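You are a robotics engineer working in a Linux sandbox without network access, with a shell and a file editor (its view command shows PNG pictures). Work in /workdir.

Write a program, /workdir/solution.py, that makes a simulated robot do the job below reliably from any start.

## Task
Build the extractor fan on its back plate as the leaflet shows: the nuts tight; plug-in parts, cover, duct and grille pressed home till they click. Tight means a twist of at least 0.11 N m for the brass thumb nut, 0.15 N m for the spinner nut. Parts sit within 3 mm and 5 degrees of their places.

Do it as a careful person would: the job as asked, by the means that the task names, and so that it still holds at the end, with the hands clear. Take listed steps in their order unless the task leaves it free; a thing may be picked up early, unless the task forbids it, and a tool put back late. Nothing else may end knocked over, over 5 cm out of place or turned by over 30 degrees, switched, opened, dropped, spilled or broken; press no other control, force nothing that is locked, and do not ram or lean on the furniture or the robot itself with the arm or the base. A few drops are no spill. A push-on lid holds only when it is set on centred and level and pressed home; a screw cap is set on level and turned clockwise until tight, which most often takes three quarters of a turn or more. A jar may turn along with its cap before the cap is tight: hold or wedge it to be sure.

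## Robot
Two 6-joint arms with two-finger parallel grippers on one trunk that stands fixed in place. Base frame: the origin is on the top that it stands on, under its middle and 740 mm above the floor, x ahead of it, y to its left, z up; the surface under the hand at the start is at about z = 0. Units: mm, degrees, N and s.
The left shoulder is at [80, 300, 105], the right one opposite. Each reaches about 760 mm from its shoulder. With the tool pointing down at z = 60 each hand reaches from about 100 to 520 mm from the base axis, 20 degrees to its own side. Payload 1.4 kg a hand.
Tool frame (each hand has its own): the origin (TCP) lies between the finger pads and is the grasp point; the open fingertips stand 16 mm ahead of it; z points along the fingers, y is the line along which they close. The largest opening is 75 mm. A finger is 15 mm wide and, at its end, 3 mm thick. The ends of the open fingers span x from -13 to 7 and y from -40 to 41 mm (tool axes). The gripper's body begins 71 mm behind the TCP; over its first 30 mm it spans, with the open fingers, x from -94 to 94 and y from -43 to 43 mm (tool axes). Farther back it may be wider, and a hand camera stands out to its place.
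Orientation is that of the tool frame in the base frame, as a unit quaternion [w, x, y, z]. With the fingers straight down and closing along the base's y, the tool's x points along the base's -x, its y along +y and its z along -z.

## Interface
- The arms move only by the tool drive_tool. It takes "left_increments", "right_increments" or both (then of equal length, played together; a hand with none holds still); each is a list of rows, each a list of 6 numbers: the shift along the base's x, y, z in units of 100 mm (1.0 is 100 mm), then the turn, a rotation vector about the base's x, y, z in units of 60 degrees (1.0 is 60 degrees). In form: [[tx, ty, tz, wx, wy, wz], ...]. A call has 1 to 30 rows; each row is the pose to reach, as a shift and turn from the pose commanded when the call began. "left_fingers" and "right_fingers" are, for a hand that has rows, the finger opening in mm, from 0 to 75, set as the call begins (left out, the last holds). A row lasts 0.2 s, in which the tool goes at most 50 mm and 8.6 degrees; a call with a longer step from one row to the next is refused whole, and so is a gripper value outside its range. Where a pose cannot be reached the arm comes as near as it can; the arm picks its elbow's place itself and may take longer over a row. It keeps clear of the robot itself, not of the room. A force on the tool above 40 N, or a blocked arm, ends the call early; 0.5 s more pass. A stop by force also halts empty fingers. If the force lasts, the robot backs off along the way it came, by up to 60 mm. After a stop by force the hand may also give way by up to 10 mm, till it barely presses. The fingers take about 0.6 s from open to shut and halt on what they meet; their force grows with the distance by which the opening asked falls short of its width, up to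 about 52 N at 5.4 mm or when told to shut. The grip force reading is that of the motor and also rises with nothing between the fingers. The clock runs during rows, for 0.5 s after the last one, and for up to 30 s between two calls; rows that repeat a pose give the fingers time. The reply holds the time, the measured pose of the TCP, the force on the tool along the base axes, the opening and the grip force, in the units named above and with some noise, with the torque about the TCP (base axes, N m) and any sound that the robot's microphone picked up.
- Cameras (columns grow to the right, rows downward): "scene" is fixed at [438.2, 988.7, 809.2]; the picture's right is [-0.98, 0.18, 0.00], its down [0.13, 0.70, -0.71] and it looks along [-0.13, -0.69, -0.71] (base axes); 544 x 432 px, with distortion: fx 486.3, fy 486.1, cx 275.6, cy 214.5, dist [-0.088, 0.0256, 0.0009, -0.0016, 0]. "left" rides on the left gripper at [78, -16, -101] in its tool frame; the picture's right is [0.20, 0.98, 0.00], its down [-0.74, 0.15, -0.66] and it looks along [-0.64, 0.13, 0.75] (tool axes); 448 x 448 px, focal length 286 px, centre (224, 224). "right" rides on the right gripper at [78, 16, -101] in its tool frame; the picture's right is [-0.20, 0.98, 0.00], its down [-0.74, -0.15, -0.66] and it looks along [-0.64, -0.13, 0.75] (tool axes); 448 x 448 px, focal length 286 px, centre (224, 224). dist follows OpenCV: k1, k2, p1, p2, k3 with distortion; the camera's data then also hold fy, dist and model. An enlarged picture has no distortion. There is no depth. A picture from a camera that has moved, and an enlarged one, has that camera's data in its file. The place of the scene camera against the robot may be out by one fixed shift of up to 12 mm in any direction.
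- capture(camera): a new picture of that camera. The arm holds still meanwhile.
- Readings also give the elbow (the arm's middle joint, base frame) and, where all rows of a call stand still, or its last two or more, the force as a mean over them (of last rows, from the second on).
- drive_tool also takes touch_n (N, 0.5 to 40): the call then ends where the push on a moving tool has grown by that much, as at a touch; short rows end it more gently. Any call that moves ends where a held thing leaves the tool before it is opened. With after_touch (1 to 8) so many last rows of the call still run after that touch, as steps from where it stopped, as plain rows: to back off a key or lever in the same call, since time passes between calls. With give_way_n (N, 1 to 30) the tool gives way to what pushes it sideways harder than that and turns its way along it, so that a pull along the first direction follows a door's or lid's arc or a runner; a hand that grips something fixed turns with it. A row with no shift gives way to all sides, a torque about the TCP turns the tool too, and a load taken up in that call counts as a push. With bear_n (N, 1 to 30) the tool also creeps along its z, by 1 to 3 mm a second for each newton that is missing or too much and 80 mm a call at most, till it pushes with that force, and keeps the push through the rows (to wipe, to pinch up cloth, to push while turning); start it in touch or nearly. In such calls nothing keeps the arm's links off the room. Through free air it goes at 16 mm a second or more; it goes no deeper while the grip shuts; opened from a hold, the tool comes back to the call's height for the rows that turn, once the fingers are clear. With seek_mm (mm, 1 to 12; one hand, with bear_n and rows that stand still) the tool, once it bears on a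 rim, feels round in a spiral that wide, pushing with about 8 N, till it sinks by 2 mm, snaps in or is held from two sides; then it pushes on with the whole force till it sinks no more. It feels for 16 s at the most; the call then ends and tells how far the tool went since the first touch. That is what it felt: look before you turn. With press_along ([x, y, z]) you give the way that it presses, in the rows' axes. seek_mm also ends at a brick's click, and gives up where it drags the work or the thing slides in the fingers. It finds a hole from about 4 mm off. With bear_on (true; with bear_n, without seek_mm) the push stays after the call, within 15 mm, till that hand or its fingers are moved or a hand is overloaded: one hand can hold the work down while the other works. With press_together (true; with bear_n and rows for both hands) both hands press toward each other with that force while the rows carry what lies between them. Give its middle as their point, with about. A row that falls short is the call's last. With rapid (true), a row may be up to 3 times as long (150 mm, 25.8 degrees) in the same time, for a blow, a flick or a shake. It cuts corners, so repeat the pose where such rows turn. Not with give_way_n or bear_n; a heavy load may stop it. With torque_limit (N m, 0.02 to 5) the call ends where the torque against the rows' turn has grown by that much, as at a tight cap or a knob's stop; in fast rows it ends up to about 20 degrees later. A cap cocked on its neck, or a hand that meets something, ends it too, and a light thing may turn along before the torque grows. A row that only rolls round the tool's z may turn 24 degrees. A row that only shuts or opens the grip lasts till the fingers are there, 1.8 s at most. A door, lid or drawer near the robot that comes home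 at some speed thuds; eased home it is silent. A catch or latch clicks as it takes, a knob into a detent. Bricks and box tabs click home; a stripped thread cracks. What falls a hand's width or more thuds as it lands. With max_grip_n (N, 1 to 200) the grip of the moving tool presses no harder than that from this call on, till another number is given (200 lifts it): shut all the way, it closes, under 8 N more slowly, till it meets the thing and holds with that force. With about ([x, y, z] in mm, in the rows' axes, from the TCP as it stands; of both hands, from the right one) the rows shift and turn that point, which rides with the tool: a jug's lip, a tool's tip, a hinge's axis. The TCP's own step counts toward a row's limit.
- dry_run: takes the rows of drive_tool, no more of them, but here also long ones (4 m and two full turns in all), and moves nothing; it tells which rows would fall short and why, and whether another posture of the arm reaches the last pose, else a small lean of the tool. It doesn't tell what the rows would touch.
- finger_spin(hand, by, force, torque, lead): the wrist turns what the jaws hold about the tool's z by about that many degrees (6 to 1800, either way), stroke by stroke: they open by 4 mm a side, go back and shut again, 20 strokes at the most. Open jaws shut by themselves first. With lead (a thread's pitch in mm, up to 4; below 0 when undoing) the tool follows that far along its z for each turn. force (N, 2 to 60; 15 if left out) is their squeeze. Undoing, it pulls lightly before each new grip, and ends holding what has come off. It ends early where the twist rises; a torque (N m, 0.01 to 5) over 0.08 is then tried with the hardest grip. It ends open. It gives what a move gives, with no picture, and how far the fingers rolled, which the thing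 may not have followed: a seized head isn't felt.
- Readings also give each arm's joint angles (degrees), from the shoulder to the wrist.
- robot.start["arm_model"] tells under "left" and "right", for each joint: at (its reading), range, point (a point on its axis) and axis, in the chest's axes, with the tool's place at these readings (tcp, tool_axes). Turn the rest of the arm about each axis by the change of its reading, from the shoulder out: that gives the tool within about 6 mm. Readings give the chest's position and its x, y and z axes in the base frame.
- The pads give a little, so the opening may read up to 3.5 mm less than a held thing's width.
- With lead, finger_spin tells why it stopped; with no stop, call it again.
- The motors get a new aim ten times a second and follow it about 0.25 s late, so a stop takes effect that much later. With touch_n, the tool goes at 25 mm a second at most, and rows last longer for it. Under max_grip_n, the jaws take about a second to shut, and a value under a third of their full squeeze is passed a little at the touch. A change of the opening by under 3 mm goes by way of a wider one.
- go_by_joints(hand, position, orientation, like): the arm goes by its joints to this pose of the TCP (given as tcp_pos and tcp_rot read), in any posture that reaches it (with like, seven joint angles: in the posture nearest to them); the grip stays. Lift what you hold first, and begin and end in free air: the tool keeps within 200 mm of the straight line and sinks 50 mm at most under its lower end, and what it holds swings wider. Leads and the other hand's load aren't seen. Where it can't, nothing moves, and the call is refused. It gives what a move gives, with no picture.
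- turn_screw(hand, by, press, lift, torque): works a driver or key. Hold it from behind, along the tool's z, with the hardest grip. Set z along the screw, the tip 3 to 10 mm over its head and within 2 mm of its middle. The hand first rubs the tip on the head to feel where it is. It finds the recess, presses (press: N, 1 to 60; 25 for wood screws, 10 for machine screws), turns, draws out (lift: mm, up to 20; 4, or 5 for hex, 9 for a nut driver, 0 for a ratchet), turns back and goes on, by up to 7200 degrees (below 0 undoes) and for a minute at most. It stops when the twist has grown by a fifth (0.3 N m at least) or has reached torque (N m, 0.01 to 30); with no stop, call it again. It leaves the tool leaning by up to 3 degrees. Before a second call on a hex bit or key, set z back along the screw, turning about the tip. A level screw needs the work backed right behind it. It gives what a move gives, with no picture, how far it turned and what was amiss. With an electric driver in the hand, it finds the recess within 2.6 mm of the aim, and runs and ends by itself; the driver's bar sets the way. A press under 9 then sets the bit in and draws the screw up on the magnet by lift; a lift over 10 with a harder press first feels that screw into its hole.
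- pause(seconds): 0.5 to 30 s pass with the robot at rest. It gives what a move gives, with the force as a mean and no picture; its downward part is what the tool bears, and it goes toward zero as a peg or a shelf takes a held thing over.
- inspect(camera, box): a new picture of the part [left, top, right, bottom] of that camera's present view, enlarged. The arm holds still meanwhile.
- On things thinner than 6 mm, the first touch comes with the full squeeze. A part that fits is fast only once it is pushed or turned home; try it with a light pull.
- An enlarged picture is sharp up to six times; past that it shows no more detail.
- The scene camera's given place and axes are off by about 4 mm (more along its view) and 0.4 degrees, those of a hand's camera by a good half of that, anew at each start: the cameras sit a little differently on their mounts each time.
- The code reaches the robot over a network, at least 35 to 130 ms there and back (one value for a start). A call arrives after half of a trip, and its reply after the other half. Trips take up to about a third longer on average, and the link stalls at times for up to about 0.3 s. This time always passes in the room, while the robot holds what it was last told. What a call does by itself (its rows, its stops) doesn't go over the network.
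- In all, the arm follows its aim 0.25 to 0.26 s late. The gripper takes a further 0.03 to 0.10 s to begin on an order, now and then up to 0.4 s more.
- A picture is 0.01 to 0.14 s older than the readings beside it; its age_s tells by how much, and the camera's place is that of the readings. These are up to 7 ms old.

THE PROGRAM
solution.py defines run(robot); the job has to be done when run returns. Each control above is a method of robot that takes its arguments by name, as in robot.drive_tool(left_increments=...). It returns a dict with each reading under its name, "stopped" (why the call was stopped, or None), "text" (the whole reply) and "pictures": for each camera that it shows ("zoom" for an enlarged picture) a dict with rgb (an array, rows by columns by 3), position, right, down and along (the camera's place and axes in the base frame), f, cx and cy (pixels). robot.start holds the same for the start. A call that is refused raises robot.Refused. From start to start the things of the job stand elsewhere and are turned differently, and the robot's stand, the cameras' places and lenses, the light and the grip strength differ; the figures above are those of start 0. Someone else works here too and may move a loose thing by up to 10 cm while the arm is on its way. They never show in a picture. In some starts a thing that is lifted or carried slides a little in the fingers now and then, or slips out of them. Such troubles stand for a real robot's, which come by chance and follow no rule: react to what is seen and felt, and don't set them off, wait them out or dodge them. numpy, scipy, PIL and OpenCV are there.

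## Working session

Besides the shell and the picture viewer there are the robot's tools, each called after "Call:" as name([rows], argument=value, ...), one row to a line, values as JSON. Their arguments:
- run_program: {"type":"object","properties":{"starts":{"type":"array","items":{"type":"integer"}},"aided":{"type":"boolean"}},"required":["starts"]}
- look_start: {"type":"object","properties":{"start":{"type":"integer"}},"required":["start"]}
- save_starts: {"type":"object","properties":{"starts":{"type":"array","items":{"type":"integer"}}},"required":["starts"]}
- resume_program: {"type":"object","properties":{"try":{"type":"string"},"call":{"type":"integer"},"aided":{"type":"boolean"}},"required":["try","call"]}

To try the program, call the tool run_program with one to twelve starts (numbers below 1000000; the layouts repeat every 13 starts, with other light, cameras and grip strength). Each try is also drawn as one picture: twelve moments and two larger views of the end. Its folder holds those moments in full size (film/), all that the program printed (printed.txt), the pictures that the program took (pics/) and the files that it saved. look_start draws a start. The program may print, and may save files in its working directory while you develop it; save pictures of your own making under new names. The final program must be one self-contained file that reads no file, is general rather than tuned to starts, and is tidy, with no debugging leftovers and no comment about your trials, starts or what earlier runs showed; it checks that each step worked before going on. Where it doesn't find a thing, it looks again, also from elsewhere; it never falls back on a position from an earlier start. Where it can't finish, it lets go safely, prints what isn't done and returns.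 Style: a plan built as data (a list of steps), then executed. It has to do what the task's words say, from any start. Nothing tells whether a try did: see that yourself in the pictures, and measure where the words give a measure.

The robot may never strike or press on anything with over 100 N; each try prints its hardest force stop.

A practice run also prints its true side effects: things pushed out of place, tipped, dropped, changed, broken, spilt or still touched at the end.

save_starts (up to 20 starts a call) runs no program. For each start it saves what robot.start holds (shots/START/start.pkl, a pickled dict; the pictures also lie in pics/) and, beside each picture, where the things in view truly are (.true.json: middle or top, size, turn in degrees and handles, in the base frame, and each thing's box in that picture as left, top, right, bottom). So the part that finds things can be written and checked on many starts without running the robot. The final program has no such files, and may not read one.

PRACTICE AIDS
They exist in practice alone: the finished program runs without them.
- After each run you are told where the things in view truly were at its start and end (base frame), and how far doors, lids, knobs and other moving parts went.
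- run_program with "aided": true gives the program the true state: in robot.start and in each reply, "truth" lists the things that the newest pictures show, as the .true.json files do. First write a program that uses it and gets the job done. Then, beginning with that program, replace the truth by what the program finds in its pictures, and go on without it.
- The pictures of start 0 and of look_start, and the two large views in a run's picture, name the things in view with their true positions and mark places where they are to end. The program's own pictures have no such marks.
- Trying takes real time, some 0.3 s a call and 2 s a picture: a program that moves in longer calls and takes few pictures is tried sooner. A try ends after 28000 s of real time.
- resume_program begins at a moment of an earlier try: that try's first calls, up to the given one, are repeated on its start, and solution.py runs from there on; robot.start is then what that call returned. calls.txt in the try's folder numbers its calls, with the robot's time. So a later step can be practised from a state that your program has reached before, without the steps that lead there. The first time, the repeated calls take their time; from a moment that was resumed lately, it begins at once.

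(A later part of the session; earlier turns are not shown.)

```bash
cd /workdir; cat src/f_gauge.py src/g_room.py src/h_grips.py src/i_bench.py
```

```text
# ---------------------------------------------------------------------------------------------- calibration

@dataclass
class Sighting:
    """A camera's pose in the plate's frame, as fitted to a picture taken at the joint readings q."""
    arm: Arm
    q: np.ndarray
    camera: np.ndarray
    spread: np.ndarray
    match: float


def hand_body(camera, mount, opening):
    return Body(hand_model(round(opening)), camera @ inverse(mount), unsure=True)


def plate_guesses(view, camera):
    """Poses of the plate that pairs of red and yellow patches suggest."""
    def middles(hue):
        outlines = [view.spot(camera, p, SOCKET_TOP - 2)[:, :2] for p in patches(view.hues[hue], 15)]
        return [np.array(cv2.minAreaRect(o.astype(np.float32))[0]) for o in outlines]

    guesses = []
    for red in middles("red"):
        for yellow in middles("yellow"):
            if 30 < norm(yellow - red) < 52:
                yaw = np.degrees(np.arctan2(*(yellow - red)[::-1])) - 90
                guesses.append(standing(*red, yaw) @ standing(-SOCKET_X, 0))
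    return guesses


def acquire_plate(view, camera, mount, opening, expected=None):
    """The camera's pose in the plate's frame, found from a rough pose. Gives None if the plate is not seen."""
    plate, tries = [Body(PLATE, np.eye(4))], []
    for guess in plate_guesses(view, camera) + ([] if expected is None else [expected]):
        for yaw in (0, -4, 4, -8, 8):
            rough = standing(SOCKET_X, 0, yaw) @ standing(-SOCKET_X, 0) @ inverse(guess) @ camera
            edges = expected_edges(view, rough, plate, [hand_body(rough, mount, opening)])
            if len(edges.points) > 150:
                shift, merit = best_shift(edges, rough, 12)
                tries.append((merit, rough @ pose(R=turn(np.degrees([shift[1], -shift[0], 0]) / view.f))))
    for _, rough in sorted(tries, key=lambda t: -t[0])[:3]:
        result = fit([view], rough, plate, [hand_body(rough, mount, opening)], np.eye(4), [20, 20, 20, 4, 4, 4],
                     [10, 7, 5, 3, 2, 1])
        if result.match > 0.7 and result.count > 150:
            return inverse(result.move) @ rough, result
    return None


class Gauge:
    """Finds the flaws of both arms, and the pose of the plate, from all sightings of the plate."""

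    NOISE = np.array([0.4, 0.4, 0.25, 0.05, 0.05, 0.07])

    def __init__(self, arms):
        self.arms, self.sightings, self.plate = arms, [], None
        self.mounts = {arm: (FLAW_MEAN[15:], FLAW_SPREAD[15:]) for arm in arms}

    def misses(self, state):
        to_plate = inverse(standing(*state[:3]))
        chains = {arm: Chain(arm.name, flaws) for arm, flaws in zip(self.arms, state[3:].reshape(len(self.arms), -1))}
        misses = [(chain.flaws - np.r_[FLAW_MEAN[:15], self.mounts[arm][0]]) / np.r_[FLAW_SPREAD[:15], self.mounts[arm][1]]
                  for arm, chain in chains.items()]
        misses += [(chain.tool(arm.home)[:3, 3] - arm.ideal.tool(arm.home)[:3, 3]) / 3 for arm, chain in chains.items()]
        misses += [twist_of(to_plate @ chains[s.arm].camera(s.q) @ inverse(s.camera)) / np.hypot(s.spread, self.NOISE)
                   for s in self.sightings]
        return np.concatenate(misses)

    def solve(self):
        if self.plate is None:
            first = self.sightings[0]
            self.plate = first.arm.chain.camera(first.q) @ inverse(first.camera)
        state = np.concatenate([self.plate[:2, 3], [yaw_of(self.plate)]] + [arm.chain.flaws for arm in self.arms])
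        state = adjust(self.misses, state, 3)
        self.plate = standing(*state[:3])
        for arm, flaws in zip(self.arms, state[3:].reshape(len(self.arms), -1)):
            arm.chain = Chain(arm.name, flaws)
        return state


# ---------------------------------------------------------------------------------------------- free space

TRAVEL_HEIGHT, TRAVEL_MARGIN = 105.0, 25.0


def arm_balls(chain, q):
    """Balls (x, y, z, radius) that cover the arm behind the hand: the camera and wrist first, the upper arm last."""
    (shoulder, elbow, joint, middle), T = chain.skeleton(q)
    aside = -16 * chain.side
    hand = carry(T, [(84, aside, -108), (50, aside, -118), (18, aside, -122), (-44, 0, -120)])
    links = [a + (b - a) * share for a, b in ((joint, elbow), (elbow, shoulder)) for share in (0, 0.2, 0.4, 0.6, 0.8)]
    return np.c_[np.vstack([hand, middle, links]), [22, 16, 16, 48, 42, 42, 36, 36, 36, 42, 50, 42, 38, 38, 42]]


def distance_to(bodies, points, radii=0.0, limit=40.0):
    """The least distance, up to limit, between some balls and some bodies."""
    radii = np.broadcast_to(radii, len(points))
    low, high = points.min(0) - radii.max(), points.max(0) + radii.max()
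    for body in bodies:
        model, middle = body.model, body.middle
        if norm(middle - np.clip(middle, low, high)) < model.reach + limit:
            own = (points - body.T[:3, 3]) @ body.T[:3, :3]
            to_box = norm(own - np.clip(own, model.low, model.high))
            near = to_box - radii < limit
            if near.any():
                apart = model.distance(own[near])
                limit = min(limit, (np.where(to_box[near] > 0, np.maximum(apart, to_box[near]), apart) - radii[near]).min())
    return limit


@dataclass
class Space:
    """What one arm must keep clear of, with its fingers at some opening and a load (a body in the tool's frame)."""
    arm: Arm
    bodies: list
    other_arm: np.ndarray
    opening: float
    load: Body = None

    def points(self, T):
        cloud = hand_model(round(self.opening)).cloud
        return carry(T, cloud if self.load is None else np.vstack([cloud, carry(self.load.T, self.load.model.cloud)]))

    def measure(self, q):
        """The clearance from all things, the height of the hand's or the load's lowest point, and the tool's place."""
        T, balls = self.arm.chain.tool(q), arm_balls(self.arm.chain, q)
        points = self.points(T)
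        behind_fingers = np.flatnonzero(hand_model(round(self.opening)).cloud[:, 2] < -40)
        clear = min(distance_to(self.bodies, points), distance_to(self.bodies, balls[:10, :3], balls[:10, 3]),
                    (balls[:10, 2] - balls[:10, 3]).min() - 4, points[behind_fingers, 2].min() - 4)
        coarse = np.c_[points[::12], np.full(len(points[::12]), 8.0)]
        for one, other in ((np.vstack([coarse, balls]), self.other_arm), (np.vstack([coarse, balls[:4]]), balls[11:])):
            clear = min(clear, (norm(one[:, None, :3] - other[:, :3]) - one[:, 3:] - other[:, 3]).min())
        return clear, points[:, 2].min(), T[:3, 3]

    def free(self, q, margin=TRAVEL_MARGIN, height=TRAVEL_MARGIN):
        if q is None:
            return False
        clear, low, _ = self.measure(q)
        return clear >= margin and low >= height

    def raised(self, q, height, reach=np.inf):
        """Joint angles that lift everything held to the height, drawn in to reach, with as little tilt as will do."""
        T = self.arm.chain.tool(q)
        out = (T[:3, 3] - T[:3, :3] @ WRIST_TO_TCP - self.arm.chain.base) * (1, 1, 0)
        T = shifted(T, -unit(out) * max(0, norm(out) - reach))
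        for tilt in range(0, 61, 6):
            tilted = pose(T[:3, 3], turn(np.cross(unit(out), Z) * tilt) @ T[:3, :3])
            lifted = self.arm.chain.solve(shifted(tilted, Z * max(0, height - self.points(tilted)[:, 2].min())))
            if lifted is not None:
                return lifted
        return q

    def detours(self, start, goal):
        """Corners through which a path may run, the plainest first."""
        def drawn_back(q):
            further = self.arm.chain.solve(self.arm.chain.tool(q) @ pose(-45 * Z))
            return [q] if further is None else [q, further]

        yield []
        for height, reach in ((120, np.inf), (160, np.inf), (130, 330), (220, np.inf), (190, 270), (300, 330)):
            for leave, come in product(drawn_back(start), drawn_back(goal)):
                first, last = self.raised(leave, height, reach), self.raised(come, height, reach)
                for middle in ([], [np.r_[first[:4], last[4:]]], [np.r_[last[:4], first[4:]]]):
                    yield [leave, first, *middle, last, come]
                yield [leave, self.raised(leave, 120), first, last, self.raised(come, 120), come]

    def route(self, start, goal):
        """A path of joint angles that runs high and clear of everything, with less margin if need be; or None."""
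        ends, known = [self.measure(q) for q in (start, goal)], {}

        def leeway(q):
            """The share of the wanted clearance that a posture has; less is wanted near the two ends."""
            key = q.round(2).tobytes()
            if key not in known:
                clear, low, at = self.measure(q)
                wanted = min(TRAVEL_MARGIN, *(c - 3 + 0.12 * norm(at - p) for c, _, p in ends))
                high = min(TRAVEL_HEIGHT, *(h - 12 + 0.6 * norm((at - p)[:2]) for _, h, p in ends))
                known[key] = (low >= high) * (1.0 if clear >= wanted else clear / max(wanted, 3))
            return known[key]

        for share in (1.0, 0.7, 0.45):
            for via in self.detours(start, goal):
                corners = [start, *via, goal]
                path = [q for a, b in zip(corners, corners[1:]) if a is not b
                        for q in np.linspace(a, b, int(abs(b - a).max() / 3) + 2)[1:]]
                if all(leeway(q) >= share for q in path[::4] + path):
                    return path or [goal]
        return None


# ---------------------------------------------------------------------------------------------- grips

@dataclass
class Hold:
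    """A place to grip a part: where the fingertips' middle goes, the way they close (an azimuth) and the width."""
    at: tuple
    azimuth: float
    width: float
    cost: float = 0.0


def all_round(height, width):
    return [Hold((0, 0, height), azimuth, width) for azimuth in range(0, 360, 12)]


def across_box(height, along_x, along_y):
    return [Hold((0, 0, height), azimuth, along_y if azimuth % 180 else along_x) for azimuth in range(0, 360, 90)]


@dataclass(eq=False)
class Kind:
    """A kind of part, with its weight in N. It looks the same after a turn by `period` degrees (0: any turn)."""
    name: str
    count: int
    weight: float
    period: float
    hues: tuple
    holds: list

    @property
    def model(self):
        return MODELS[self.name]

    @cached_property
    def bulk(self):
        """The side of a square that is about as large as the part looks."""
        grid = np.mgrid[-120:120:1.0, -120:120:1.0].reshape(2, -1).T
        eye = 3000 * unit(np.array([1.0, 0.5, 1.6]))
        rays = unit(grid @ np.linalg.svd(eye[None])[2][1:] - eye)
        return np.sqrt((cast([Body(self.model, np.eye(4))], eye, rays)[2] >= 0).sum())


KINDS = {kind.name: kind for kind in (
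    Kind("grommet", 3, 0.0, 0, ("grey",), all_round(2.5, 16)),
    Kind("motor", 1, 1.5, 120, ("grey", "wood"), all_round(18, 42)),
    Kind("thumb nut", 3, 0.2, 0, ("yellow", "wood"), all_round(13, 17)),
    Kind("damp sensor", 1, 0.1, 180, ("grey",), across_box(12, 20, 18)),
    Kind("timer", 1, 0.1, 180, ("red",), across_box(14, 28, 16)),
    Kind("capacitor", 1, 0.1, 0, ("yellow", "wood"), all_round(15, 18)),
    Kind("cover", 1, 0.5, 180, ("grey",), [Hold((0, y, 20), azimuth, 44, abs(y) / 3)
                                      for y in (0, -25, 25, -48, 48) for azimuth in (0, 180)]),
    Kind("impeller", 1, 0.4, 60, ("blue",), all_round(19.5, 38.5)),
    Kind("spinner nut", 1, 0.1, 0, ("grey",), all_round(3, 26)),
    Kind("duct", 1, 1.2, 0, ("grey",), [Hold(61 * heading(azimuth) + 74 * Z, azimuth + flip, 3)
                                   for azimuth in range(0, 360, 12) for flip in (0, 180)]),
    Kind("grille", 1, 0.5, 0, ("grey",), all_round(12.5, 34.5)))}


@dataclass(eq=False)
class Part:
    """A part and its pose: in the base frame when loose, the tool's when held, and the plate's when fitted."""
    kind: Kind
    T: np.ndarray
    merit: float = 0.0

    def body(self, frame=np.eye(4), unsure=False):
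        return Body(self.kind.model, frame @ self.T, unsure)


@dataclass(eq=False)
class Grip:
    """The tool's pose in a part's frame, and how far back along the fingers its approach begins."""
    kind: Kind
    T: np.ndarray
    tilt: float
    width: float
    back: float
    cost: float

    @property
    def opening(self):
        return np.clip(self.width + 16, 32, 75)

    @cached_property
    def fits(self):
        """Whether the open hand is clear of the part itself."""
        hand = hand_model(round(self.opening))
        return min(self.kind.model.distance(carry(self.T, hand.cloud)).min(),
                   hand.distance(carry(inverse(self.T), self.kind.model.cloud)).min()) > 1.2


TILTS = (0, 8, -8, 15, -15, 24, -24, 31, -31, 38, -38, 44, -44, 50, -50, -56, -62)


@lru_cache(None)
def grips_of(kind):
    """The grips of a kind of part, the upright ones first. A grip is tilted about the line along which it closes."""
    grips = []
    for hold in kind.holds:
        for tilt in TILTS:
            R = turn(Z * (hold.azimuth - 90)) @ turn(Y * tilt) @ DOWN
            tcp = np.array(hold.at, float) - R @ (0, 0, TIP - 4)
            tcp[2] += hold.at[2] - min((tcp + R @ (x, 0, TIP))[2] for x in (FINGER[0][1], 7))
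            back = min(kind.model.high[2] - hold.at[2] + 15, 38) / -R[2, 2]
            grips.append(Grip(kind, pose(tcp, R), tilt, hold.width, back, abs(tilt) + hold.cost))
    return sorted(grips, key=lambda grip: grip.cost)


# ---------------------------------------------------------------------------------------------- bench

# Where the leaflet, and where any part, may stand as long as it has not been found.
FAR_SIDE = Body(Model([block((365, 1000), (-800, 800), (0, 300), GREY, step=99)]), np.eye(4))
LOW_AIR = Body(Model([block((-300, 1000), (-800, 800), (0, 95), GREY, step=99)]), np.eye(4))


class Trouble(Exception):
    """A step did not work out."""


class Bench:
    """What is known of the table and the things on it, and the moves between them."""

    def __init__(self, robot):
        self.robot = robot
        self.arms = self.left, self.right = Arm(robot, "left"), Arm(robot, "right")
        self.gauge = Gauge(self.arms)
        self.plate = self.work = self.leaflet = None
        self.loose, self.fitted = [], []
        self.unknown = [FAR_SIDE, LOW_AIR]

    def fixtures(self):
        bodies = [Body(MAST, np.eye(4), True)] + [Body(ARM_FOOT, pose(arm.chain.base * (1, 1, 0)), True) for arm in self.arms]
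        return bodies + ([] if self.leaflet is None else [Body(LEAFLET, self.leaflet, True)])

    def assembly(self, unsure=False):
        if self.plate is None:
            return []
        return [Body(PLATE, self.plate, unsure)] + [part.body(self.plate, unsure) for part in self.fitted]

    def scenery(self, but=(), unsure=False):
        return self.fixtures() + self.assembly(unsure) + [part.body(unsure=unsure) for part in self.loose if part not in but]

    def other(self, arm):
        return self.right if arm is self.left else self.left

    def space(self, arm, opening=None, but=(), loaded=True):
        other = self.other(arm)
        return Space(arm, self.scenery(but) + self.unknown, arm_balls(other.chain, other.q),
                     arm.opening if opening is None else opening, arm.held.body() if loaded and arm.held else None)

    def way(self, arm, goal, fingers=0):
        """A clear path to some joint angles, by way of the parked posture if need be; or None."""
        space = self.space(arm, max(arm.opening, fingers))
        path = space.route(arm.q, goal)
        if path is None:
            legs = space.route(arm.q, PARKED), space.route(PARKED, goal)
            path = None if None in legs else legs[0] + legs[1]
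        return path

    def travel(self, arm, goal, fingers=None):
        """Moves an arm through free air to some joint angles."""
        path = None if goal is None else self.way(arm, goal, fingers or 0)
        if path is None:
            raise Trouble(f"the {arm.name} arm has no clear way")
        arm.anchor()
        if arm.follow(path, fingers=fingers):
            raise Trouble(f"the {arm.name} arm was stopped on its way")

    def slide(self, arm, goal, speed=12.0, **options):
        """Moves the tool straight to a pose. Gives the reason of an early stop, or None."""
        path = arm.line(goal)
        if path is None:
            raise Trouble(f"the {arm.name} arm cannot reach")
        return arm.follow(path, speed, **options)

    def close_view(self, arm, points, least=75):
        """An enlarged picture of some points."""
        pixels = WIDE_F * (lambda p: p[:, :2] / np.maximum(p[:, 2:], 1))(carry(inverse(arm.camera), points)) + WIDE_SIZE / 2
        side = np.clip(np.ptp(pixels, axis=0).max() + 24, least, WIDE_SIZE)
        corner = np.clip((pixels.min(0) + pixels.max(0) - side) / 2, 0, WIDE_SIZE - side)
        return arm.picture([int(v) for v in (*corner, *(corner.astype(int) + int(side)))])

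    def hand(self, arm):
        return Body(hand_model(round(arm.opening)), arm.tool, unsure=True)

    def park(self, arm):
        if abs(PARKED - arm.q).max() > 5:
            self.travel(arm, PARKED)
```

```bash
cd /workdir; cat src/j_survey.py src/k_handling.py
```

```text
# ---------------------------------------------------------------------------------------------- finding things

CELLS = np.array([(x, y, 10.0) for x in range(-30, 781, 30) for y in range(-480, 721, 30)])


@dataclass(eq=False)
class Look:
    """A wide picture of the table, with the posture of the robot as it was taken."""
    arm: Arm
    q: np.ndarray
    opening: float
    balls: np.ndarray
    view: View

    @property
    def camera(self):
        return self.arm.chain.camera(self.q)

    @property
    def hand(self):
        return Body(hand_model(round(self.opening)), self.arm.chain.tool(self.q), unsure=True)

    def hidden(self, bodies, rays):
        """For rays from the camera, whether the robot or one of the bodies is in the way."""
        eye = self.camera[:3, 3]
        to_balls = self.balls[:, :3] - eye
        along = rays @ to_balls.T
        return ((cast([self.hand] + bodies, eye, rays)[2] >= 0)
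                | ((along > 0) & (norm(to_balls) ** 2 - along ** 2 < (self.balls[:, 3] + 8) ** 2)).any(1))

    def unexplained(self, bodies):
        """A mask of the pixels that show neither the robot nor one of the bodies."""
        grid = np.mgrid[1.5:WIDE_SIZE:4, 1.5:WIDE_SIZE:4].T
        hidden = self.hidden(bodies, self.view.rays(grid.reshape(-1, 2)) @ self.camera[:3, :3].T).reshape(grid.shape[:2])
        return cv2.dilate(np.kron(hidden, np.ones((4, 4))), np.ones((7, 7))) == 0

    def evidence(self, hues, unexplained):
        """A picture that is 1 where one of some hues shows, -1 where the bare table shows, and 0 elsewhere."""
        masks = self.view.hues
        return (sum(masks[hue] for hue in hues) - masks["table"].astype(int)).astype(np.float32) * unexplained

    def overlap(self, body, evidence, reach):
        """Slides a body's shape over the evidence by up to reach pixels. Gives the best agreement, and the body there."""
        view, camera = self.view, self.camera
        local = carry(inverse(camera) @ body.T, body.model.corners)
        pixels = view.project(local).clip(-40, WIDE_SIZE + 40)
        step = max(1.0, np.ptp(pixels, axis=0).max() / 40)
        pad, size = int(reach / step), (np.ptp(pixels, axis=0) / step).astype(int) + 10
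        grid = pixels.min(0) + step * (np.mgrid[-pad:size[0] + pad, -pad:size[1] + pad].T - 4)
        own = grid[pad:pad + size[1], pad:pad + size[0]]
        inside = cast([body], camera[:3, 3], view.rays(own.reshape(-1, 2)) @ camera[:3, :3].T)[2].reshape(size[::-1]) >= 0
        if local[:, 2].min() < 20 or not inside.any():
            return 0.0, body
        near, far = (cv2.dilate(inside.astype(np.float32), np.ones((n, n))) for n in (3, 7))
        shape = inside / inside.sum() - (far - near) / max((far - near).sum(), 1)
        scores = cv2.matchTemplate((view.sample(grid, evidence) * view.holds(grid)).astype(np.float32),
                                   shape.astype(np.float32), cv2.TM_CCORR)
        _, score, _, best = cv2.minMaxLoc(scores)
        at = view.project(carry(inverse(camera), body.middle)) + step * (np.array(best) - pad)
        return score / 2, body.moved(pose(view.spot(camera, at, body.middle[2]) - body.middle))

    def trial(self, kind, rest, seed, evidence, reach, others):
        """The part that best explains the evidence around a pixel, lying in some way."""
        at = self.view.spot(self.camera, seed, carry(rest, kind.model.middle)[2])
        period = kind.period if rest[2, 2] > 0.5 else 360
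        yaws = np.linspace(0, period, max(6, int(period * kind.model.reach / 700)) if period else 1, endpoint=False)
        bodies = [Body(kind.model, standing(*at[:2], yaw) @ rest) for yaw in yaws]
        score, body = max((self.overlap(body, evidence, reach) for body in bodies), key=lambda option: option[0])
        if score < 0.3:
            return None
        body = self.overlap(body, evidence, 6)[1]
        result = fit([self.view], self.camera, [body], [self.hand] + others, pose(body.middle), [6, 6, 1, 0.2, 0.2, 12], [5, 3, 2, 1])
        T = result.move @ body.T @ inverse(rest)
        score = self.overlap(body.moved(result.move), evidence, 0)[0]
        return Part(kind, standing(*T[:2, 3], yaw_of(T)) @ rest, score * result.match)

    def parts(self, kinds, others):
        """Parts of some kinds that may be in this picture besides the other bodies."""
        unexplained, camera = self.unexplained(others), self.camera
        for kind in kinds:
            evidence = self.evidence(kind.hues, unexplained)
            for patch in patches(cv2.morphologyEx((evidence > 0).astype(np.uint8), cv2.MORPH_OPEN, np.ones((2, 2))), 25):
                spots = self.view.spot(camera, patch, kind.model.middle[2])
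                near = (norm(spots - camera[:3, 3]) < 620) & (abs(spots - CELLS.mean(0)) < np.ptp(CELLS, axis=0) / 2 + 40).all(1)
                if near.sum() < 25:
                    continue
                width = self.view.f * kind.bulk / np.median(carry(inverse(camera), spots[near])[:, 2])
                if not 0.3 < near.sum() / width ** 2 < (5 if kind.bulk < 40 else 20):
                    continue
                reach = max(width / 2, 10)
                tiles = np.unique((patch[near] - patch[near].min(0)) // int(3.5 * reach), axis=0, return_inverse=True)[1].ravel()
                for tile in np.flatnonzero(np.bincount(tiles) > 0.25 * width ** 2):
                    part = self.trial(kind, np.eye(4), patch[near][tiles == tile].mean(0), evidence, reach, others)
                    if part:
                        yield part

    def leaflets(self, others):
        """Poses of the leaflet that the straight borders of the bare table suggest, each with its merit."""
        view, camera = self.view, self.camera
        unexplained = self.unexplained(others)
        evidence = self.evidence([hue for hue in HUES if hue != "table"], unexplained)
        table = cv2.morphologyEx(view.hues["table"].astype(np.uint8), cv2.MORPH_OPEN, np.ones((5, 5)))
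        for contour in cv2.findContours(table, cv2.RETR_LIST, cv2.CHAIN_APPROX_NONE)[0]:
            corners = cv2.approxPolyDP(contour, 2.5, True)[:, 0]
            for ends in zip(corners, np.roll(corners, -1, 0)):
                a, b = sorted(view.spot(camera, np.array(ends), 0), key=lambda p: -np.arctan2(*(p - camera[:3, 3])[1::-1]))
                if norm(ends[0] - ends[1]) < 35 or not 50 < norm(b - a) < 470 or not view.holds(np.mean(ends, 0), 5):
                    continue
                for corner, x in ((a, -210), (b, 210)):
                    T = standing(*corner[:2], np.degrees(np.arctan2(*(b - a)[1::-1]))) @ standing(-x, 96.5)
                    if 450 < T[0, 3] < 900 and self.overlap(Body(LEAFLET, T), evidence, 0)[0] > 0.2:
                        yield T


def gaze(chain, target, yaw, pitch, lean, distance):
    """Joint angles at which the camera sees a target from a distance, in the part of its picture above the fingers."""
    out = target - chain.base
    R = turn(Z * np.degrees(np.arctan2(out[1], out[0]))) @ turn(-Y * pitch) @ turn(X * lean) @ turn(Z * yaw) @ DOWN
    return chain.solve(pose(target - R @ carry(chain.mount, distance * unit(np.array([0, -0.45, 1.0]))), R), 4.0)


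@lru_cache(None)
def lookouts(name):
    """Postures from which an arm can look over the table, and how well each one shows each cell."""
    chain, postures, shown = Chain(name, FLAW_MEAN), [], []
    for azimuth, r, z, tilt, yaw in product(range(-75, 91, 15), (200, 270, 350, 430), (160, 240), (0, 15, 30, 45), (-100, -50, 0, 50, 100)):
        azimuth *= -chain.side
        q = chain.solve(pose(chain.base + r * heading(azimuth) + z * Z, turn(Z * azimuth) @ turn(-Y * tilt) @ turn(Z * yaw) @ DOWN), 5.0)
        if q is not None:
            postures.append(q)
            shown.append(clearness(chain.camera(q)))
    return np.array(postures), np.array(shown)


def clearness(camera):
    """How well a hand's camera shows each cell of the table: near, from above, and clear of the fingers."""
    local = carry(inverse(camera), CELLS)
    u, v = (local[:, :2] / np.maximum(local[:, 2:], 1)).T
    steep = (camera[2, 3] - CELLS[:, 2]) / norm(local)
    return ((abs(u) < 0.7) & (v > -0.7) & (v < 0.75 * abs(u) - 0.1) & (v < 0.35)) * np.clip(
        np.minimum((620 - norm(local)) / 200, (steep - 0.35) / 0.25), 0, 1)


class Surveyor(Bench):
    """Finds the things on the table, and the flaws of the arms."""

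    def __init__(self, robot):
        super().__init__(robot)
        self.looks = []

    def look(self, arm):
        other = self.other(arm)
        balls = np.vstack([arm_balls(other.chain, other.q), arm_balls(arm.chain, arm.q)[10:]])
        self.looks.append(Look(arm, arm.q, arm.opening, balls, arm.picture()))
        return self.looks[-1]

    def unseen(self, interest, look):
        """What is left of the interest in each cell after a look."""
        hidden = look.hidden(self.scenery(), unit(CELLS - look.camera[:3, 3]))
        return interest * (1 - 0.85 * clearness(look.camera) * np.where(hidden, 0.35, 1))

    def look_around(self, interest, arms):
        """Looks from the free posture that shows most of the cells of interest and has not been used lately."""
        options = []
        for arm in arms:
            postures, shown = lookouts(arm.name)
            gain = shown @ interest / (1 + abs(postures - arm.q).max(1) / 250)
            for look in self.looks[-12:]:
                gain *= (look.arm is not arm) | (abs(postures - look.q).max(1) > 20)
            space = self.space(arm)
            options += islice(((gain[k], arm, postures[k]) for k in np.argsort(-gain) if space.free(postures[k], 30, 100)), 3)
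        for _, arm, q in sorted(options, key=lambda option: -option[0]):
            if self.way(arm, q):
                self.travel(arm, q)
                return self.look(arm)
        raise Trouble("there is no place to look from")

    def sight_plate(self, look):
        """Adds a picture to those that gauge its arm, if it shows the plate."""
        found = acquire_plate(look.view, look.camera, look.arm.chain.mount, look.opening, self.gauge.plate)
        if found:
            self.gauge.sightings.append(Sighting(look.arm, look.q, found[0], found[1].spread, found[1].match))
            self.gauge.solve()
            self.plate = self.gauge.plate

    def calibrate(self, arm, wanted):
        """Looks at the plate from postures that differ as much as they can."""
        space, target = self.space(arm), carry(self.plate, (25, 0, DECK))
        options = [gaze(arm.chain, target, *how) for how in product((0, -35, 35, -70, 70, -100, 100), (0, 15, 30, 45), (0, -20, 20), (220, 280, 340))]
        options = [q for q in options if space.free(q, 30, 60) and unit(arm.chain.camera(q)[:3, 3] - target)[2] > 0.55]
        for _ in range(wanted + 5):
            taken = [s.q for s in self.gauge.sightings if s.arm is arm]
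            if len(taken) >= wanted or not options:
                break
            novelty = [min(norm((q - old) * (1, 1, 1, 1, 1.5, 0.5)) for old in taken or [arm.q]) for q in options]
            q = options.pop(np.argmax(novelty))
            if self.way(arm, q):
                self.travel(arm, q)
                self.sight_plate(self.look(arm))


# ---------------------------------------------------------------------------------------------- handling

def limit_cost(q):
    """Grows as joints come near their limits."""
    return np.maximum(0, 10 - room_of(q)).sum() + abs(q[5]) / 25


def way_cost(space, poses, least):
    """The cost of passing through some poses of the tool; infinite if one is out of reach or has too little room."""
    joints = [space.arm.chain.solve(T, 3.0) for T in poses]
    if any(q is None for q in joints):
        return np.inf
    clear = np.inf
    for q in joints:
        clear = min(clear, space.measure(q)[0])
        if clear < least:
            return np.inf
    return max(limit_cost(q) for q in joints) + 40 / (clear + 1)


def backed(T, by):
    return T @ pose((0, 0, -by))


class Handler(Surveyor):
    """Picks parts up and puts them down."""

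    def grip_cost(self, arm, part, grip, but=()):
        poses = [backed(part.T @ grip.T, grip.back * share) for share in (0, 0.5, 1)]
        return grip.cost + way_cost(self.space(arm, grip.opening, [part, *but], loaded=False), poses, 3.0)

    def choose_grip(self, arm, part, onward=lambda grip: 0.0, but=()):
        """The best grip on a loose part, or None; onward tells the cost of what is to follow with a grip."""
        best, least = None, np.inf
        for grip in grips_of(part.kind):
            if grip.cost >= least:
                break
            if arm.chain.solve(part.T @ grip.T) is None or not grip.fits or grip.cost + onward(grip) >= least:
                continue
            cost = onward(grip) + self.grip_cost(arm, part, grip, but)
            if cost < least:
                best, least = grip, cost
        if best:
            space = replace(self.space(arm, best.opening, but=[part, *but]), load=Body(part.kind.model, inverse(best.T)))
            if space.route(arm.chain.solve(backed(part.T @ best.T, best.back)), PARKED) is None:
                return None
        return best

    def choose_hand(self, part, but=()):
        """The arm that grips a part best, and its grip."""
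        options = [(arm, self.choose_grip(arm, part, but=but)) for arm in self.arms]
        return min((option for option in options if option[1]), key=lambda option: option[1].cost, default=(None, None))

    def measure_loose(self, arm, part, span):
        """Fits a loose part to a close picture. Gives its pose and the fit."""
        body, camera = part.body(), arm.camera
        view = self.close_view(arm, carry(part.T, np.vstack([body.model.corners + span * d for d in (X, -X, Y, -Y)])))
        others = [self.hand(arm)] + self.scenery(but=[part], unsure=True)
        edges = expected_edges(view, camera, [body], others)
        if len(edges.points) < 12:
            return part.T, Fit(np.eye(4), 0, 0, np.ones(6))
        scale = view.f / norm(body.middle - camera[:3, 3])
        shift, _ = best_shift(edges, camera, span * scale)
        at = view.project(carry(inverse(camera), body.middle)) + shift
        body = body.moved(pose(view.spot(camera, at, body.middle[2]) - body.middle))
        result = fit([view], camera, [body], others, pose(body.middle), [4, 4, 1.5, 0.3, 0.3, 6], [3, 2, 1.2, 0.8])
        return result.move @ body.T, result

    def measure_held(self, arm, view, others):
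        """Fits the held part to a picture; where it has only just been measured, that is to see whether it has slid."""
        tool, held = arm.tool, arm.held
        result = fit([view], arm.camera, [held.body(tool)], [self.hand(arm)] + others, tool @ pose(held.T[:3, 3]),
                     [2, 1.5, 1.5, 0.7, 1.5, 1.5], [2.5, 1.5, 1, 0.6])
        held.T, held.merit = inverse(tool) @ result.move @ tool @ held.T, result.match

    def pick(self, arm, part, grip):
        """Grips a loose part and lifts it clear."""
        self.travel(arm, arm.chain.solve(backed(part.T @ grip.T, grip.back), 1.0), grip.opening)
        T, result = self.measure_loose(arm, part, 12)
        if result.match < 0.55:
            raise Trouble(f"the {part.kind.name} is not where it was")
        T = standing(*T[:2, 3], yaw_of(T if part.kind.period else part.T), T[2, 3])
        goal = T @ grip.T
        self.slide(arm, shifted(goal, Z * 3))
        arm.lower(arm.trim(goal, np.array([0, 0, TIP - 4]), 0.6, lean=0.7, turn_within=1.0, above=2.0))
        arm.grip(grip.width + 3, 2)
        arm.grip(0, 4, max_grip_n=200)
        arm.held = Part(part.kind, inverse(arm.tool) @ T)
        arm.held.T[1, 3] = inverse(grip.T)[1, 3]
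        arm.hold = grip
        self.loose.remove(part)
        self.slide(arm, backed(arm.tool, grip.back))
        self.measure_held(arm, self.close_view(arm, carry(arm.tool @ arm.held.T, part.kind.model.corners)), self.scenery(unsure=True))

    def let_go(self, arm, opening):
        """Opens the fingers and draws them back."""
        arm.relax()
        arm.grip(arm.hold.width + 1, 3)
        arm.grip(opening, 2)
        arm.held = None
        self.slide(arm, backed(arm.tool, arm.hold.back))

    def free_spots(self, kind):
        """Places on the table that both hands reach, the roomiest first."""
        spots = [np.array([x, y, 0.0]) for x in range(200, 421, 20) for y in range(-100, 161, 20)]
        things = self.scenery()
        room = [distance_to(things, spot + Z * np.array([[4.0], [20.0]]), limit=130) for spot in spots]
        merit = [min(r - kind.model.high[1], 70) - 0.4 * max(0, norm(s - self.left.chain.base) - 380)
                 - 0.2 * max(0, norm(s - self.right.chain.base) - 400) for s, r in zip(spots, room)]
        return [spots[k] for k in np.argsort(merit)[::-1] if room[k] > kind.model.high[1] + 15]

    def put_down(self, arm, suits):
        """Stands the held part on a free spot where it suits. Gives the part as it stands there."""
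        held, grip = arm.held, arm.hold
        space = self.space(arm, grip.opening, loaded=False)
        for spot in self.free_spots(held.kind)[:40]:
            places = [standing(*spot[:2], yaw) for yaw in range(0, 360, 15)]
            costs = [way_cost(space, [backed(T @ inverse(held.T), grip.back * s) for s in (0, 1)], 8.0) for T in places]
            for k in np.argsort(costs)[:4]:
                part = Part(held.kind, places[k], 1.0)
                if costs[k] < np.inf and suits(part):
                    goal = part.T @ inverse(held.T)
                    self.travel(arm, arm.chain.solve(backed(goal, grip.back), 1.0))
                    self.slide(arm, shifted(goal, Z * 3))
                    arm.lower(arm.trim(shifted(goal, -2 * Z), held.T[:3, 3], 3.0, lean=1.0, turn_within=3.0, above=5.0))
                    rest = arm.tool @ held.T
                    part.T = standing(*rest[:2, 3], yaw_of(rest))
                    self.loose.append(part)
                    self.let_go(arm, grip.opening)
                    return part
        raise Trouble(f"there is no free spot for the {held.kind.name}")

    def bring_near(self, part, suits, patience=2):
        """Moves a loose part to a free spot where it suits; parts that are in the way of the hand go first."""
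        self.park(self.left)
        arm, grip = self.choose_hand(part)
        if grip is None and patience:
            arm, grip = self.choose_hand(part, but=self.loose)
            for other in [other for other in self.loose if grip and other is not part]:
                if self.grip_cost(arm, part, grip, [rest for rest in self.loose if rest is not other]) == np.inf:
                    self.bring_near(other, lambda moved: norm(moved.T[:2, 3] - part.T[:2, 3]) > 150, patience - 1)
            arm, grip = self.choose_hand(part)
        if grip is None:
            raise Trouble(f"no hand can grip the {part.kind.name}")
        self.park(self.other(arm))
        self.pick(arm, part, grip)
        part = self.put_down(arm, suits)
        self.park(self.right)
        return part
```

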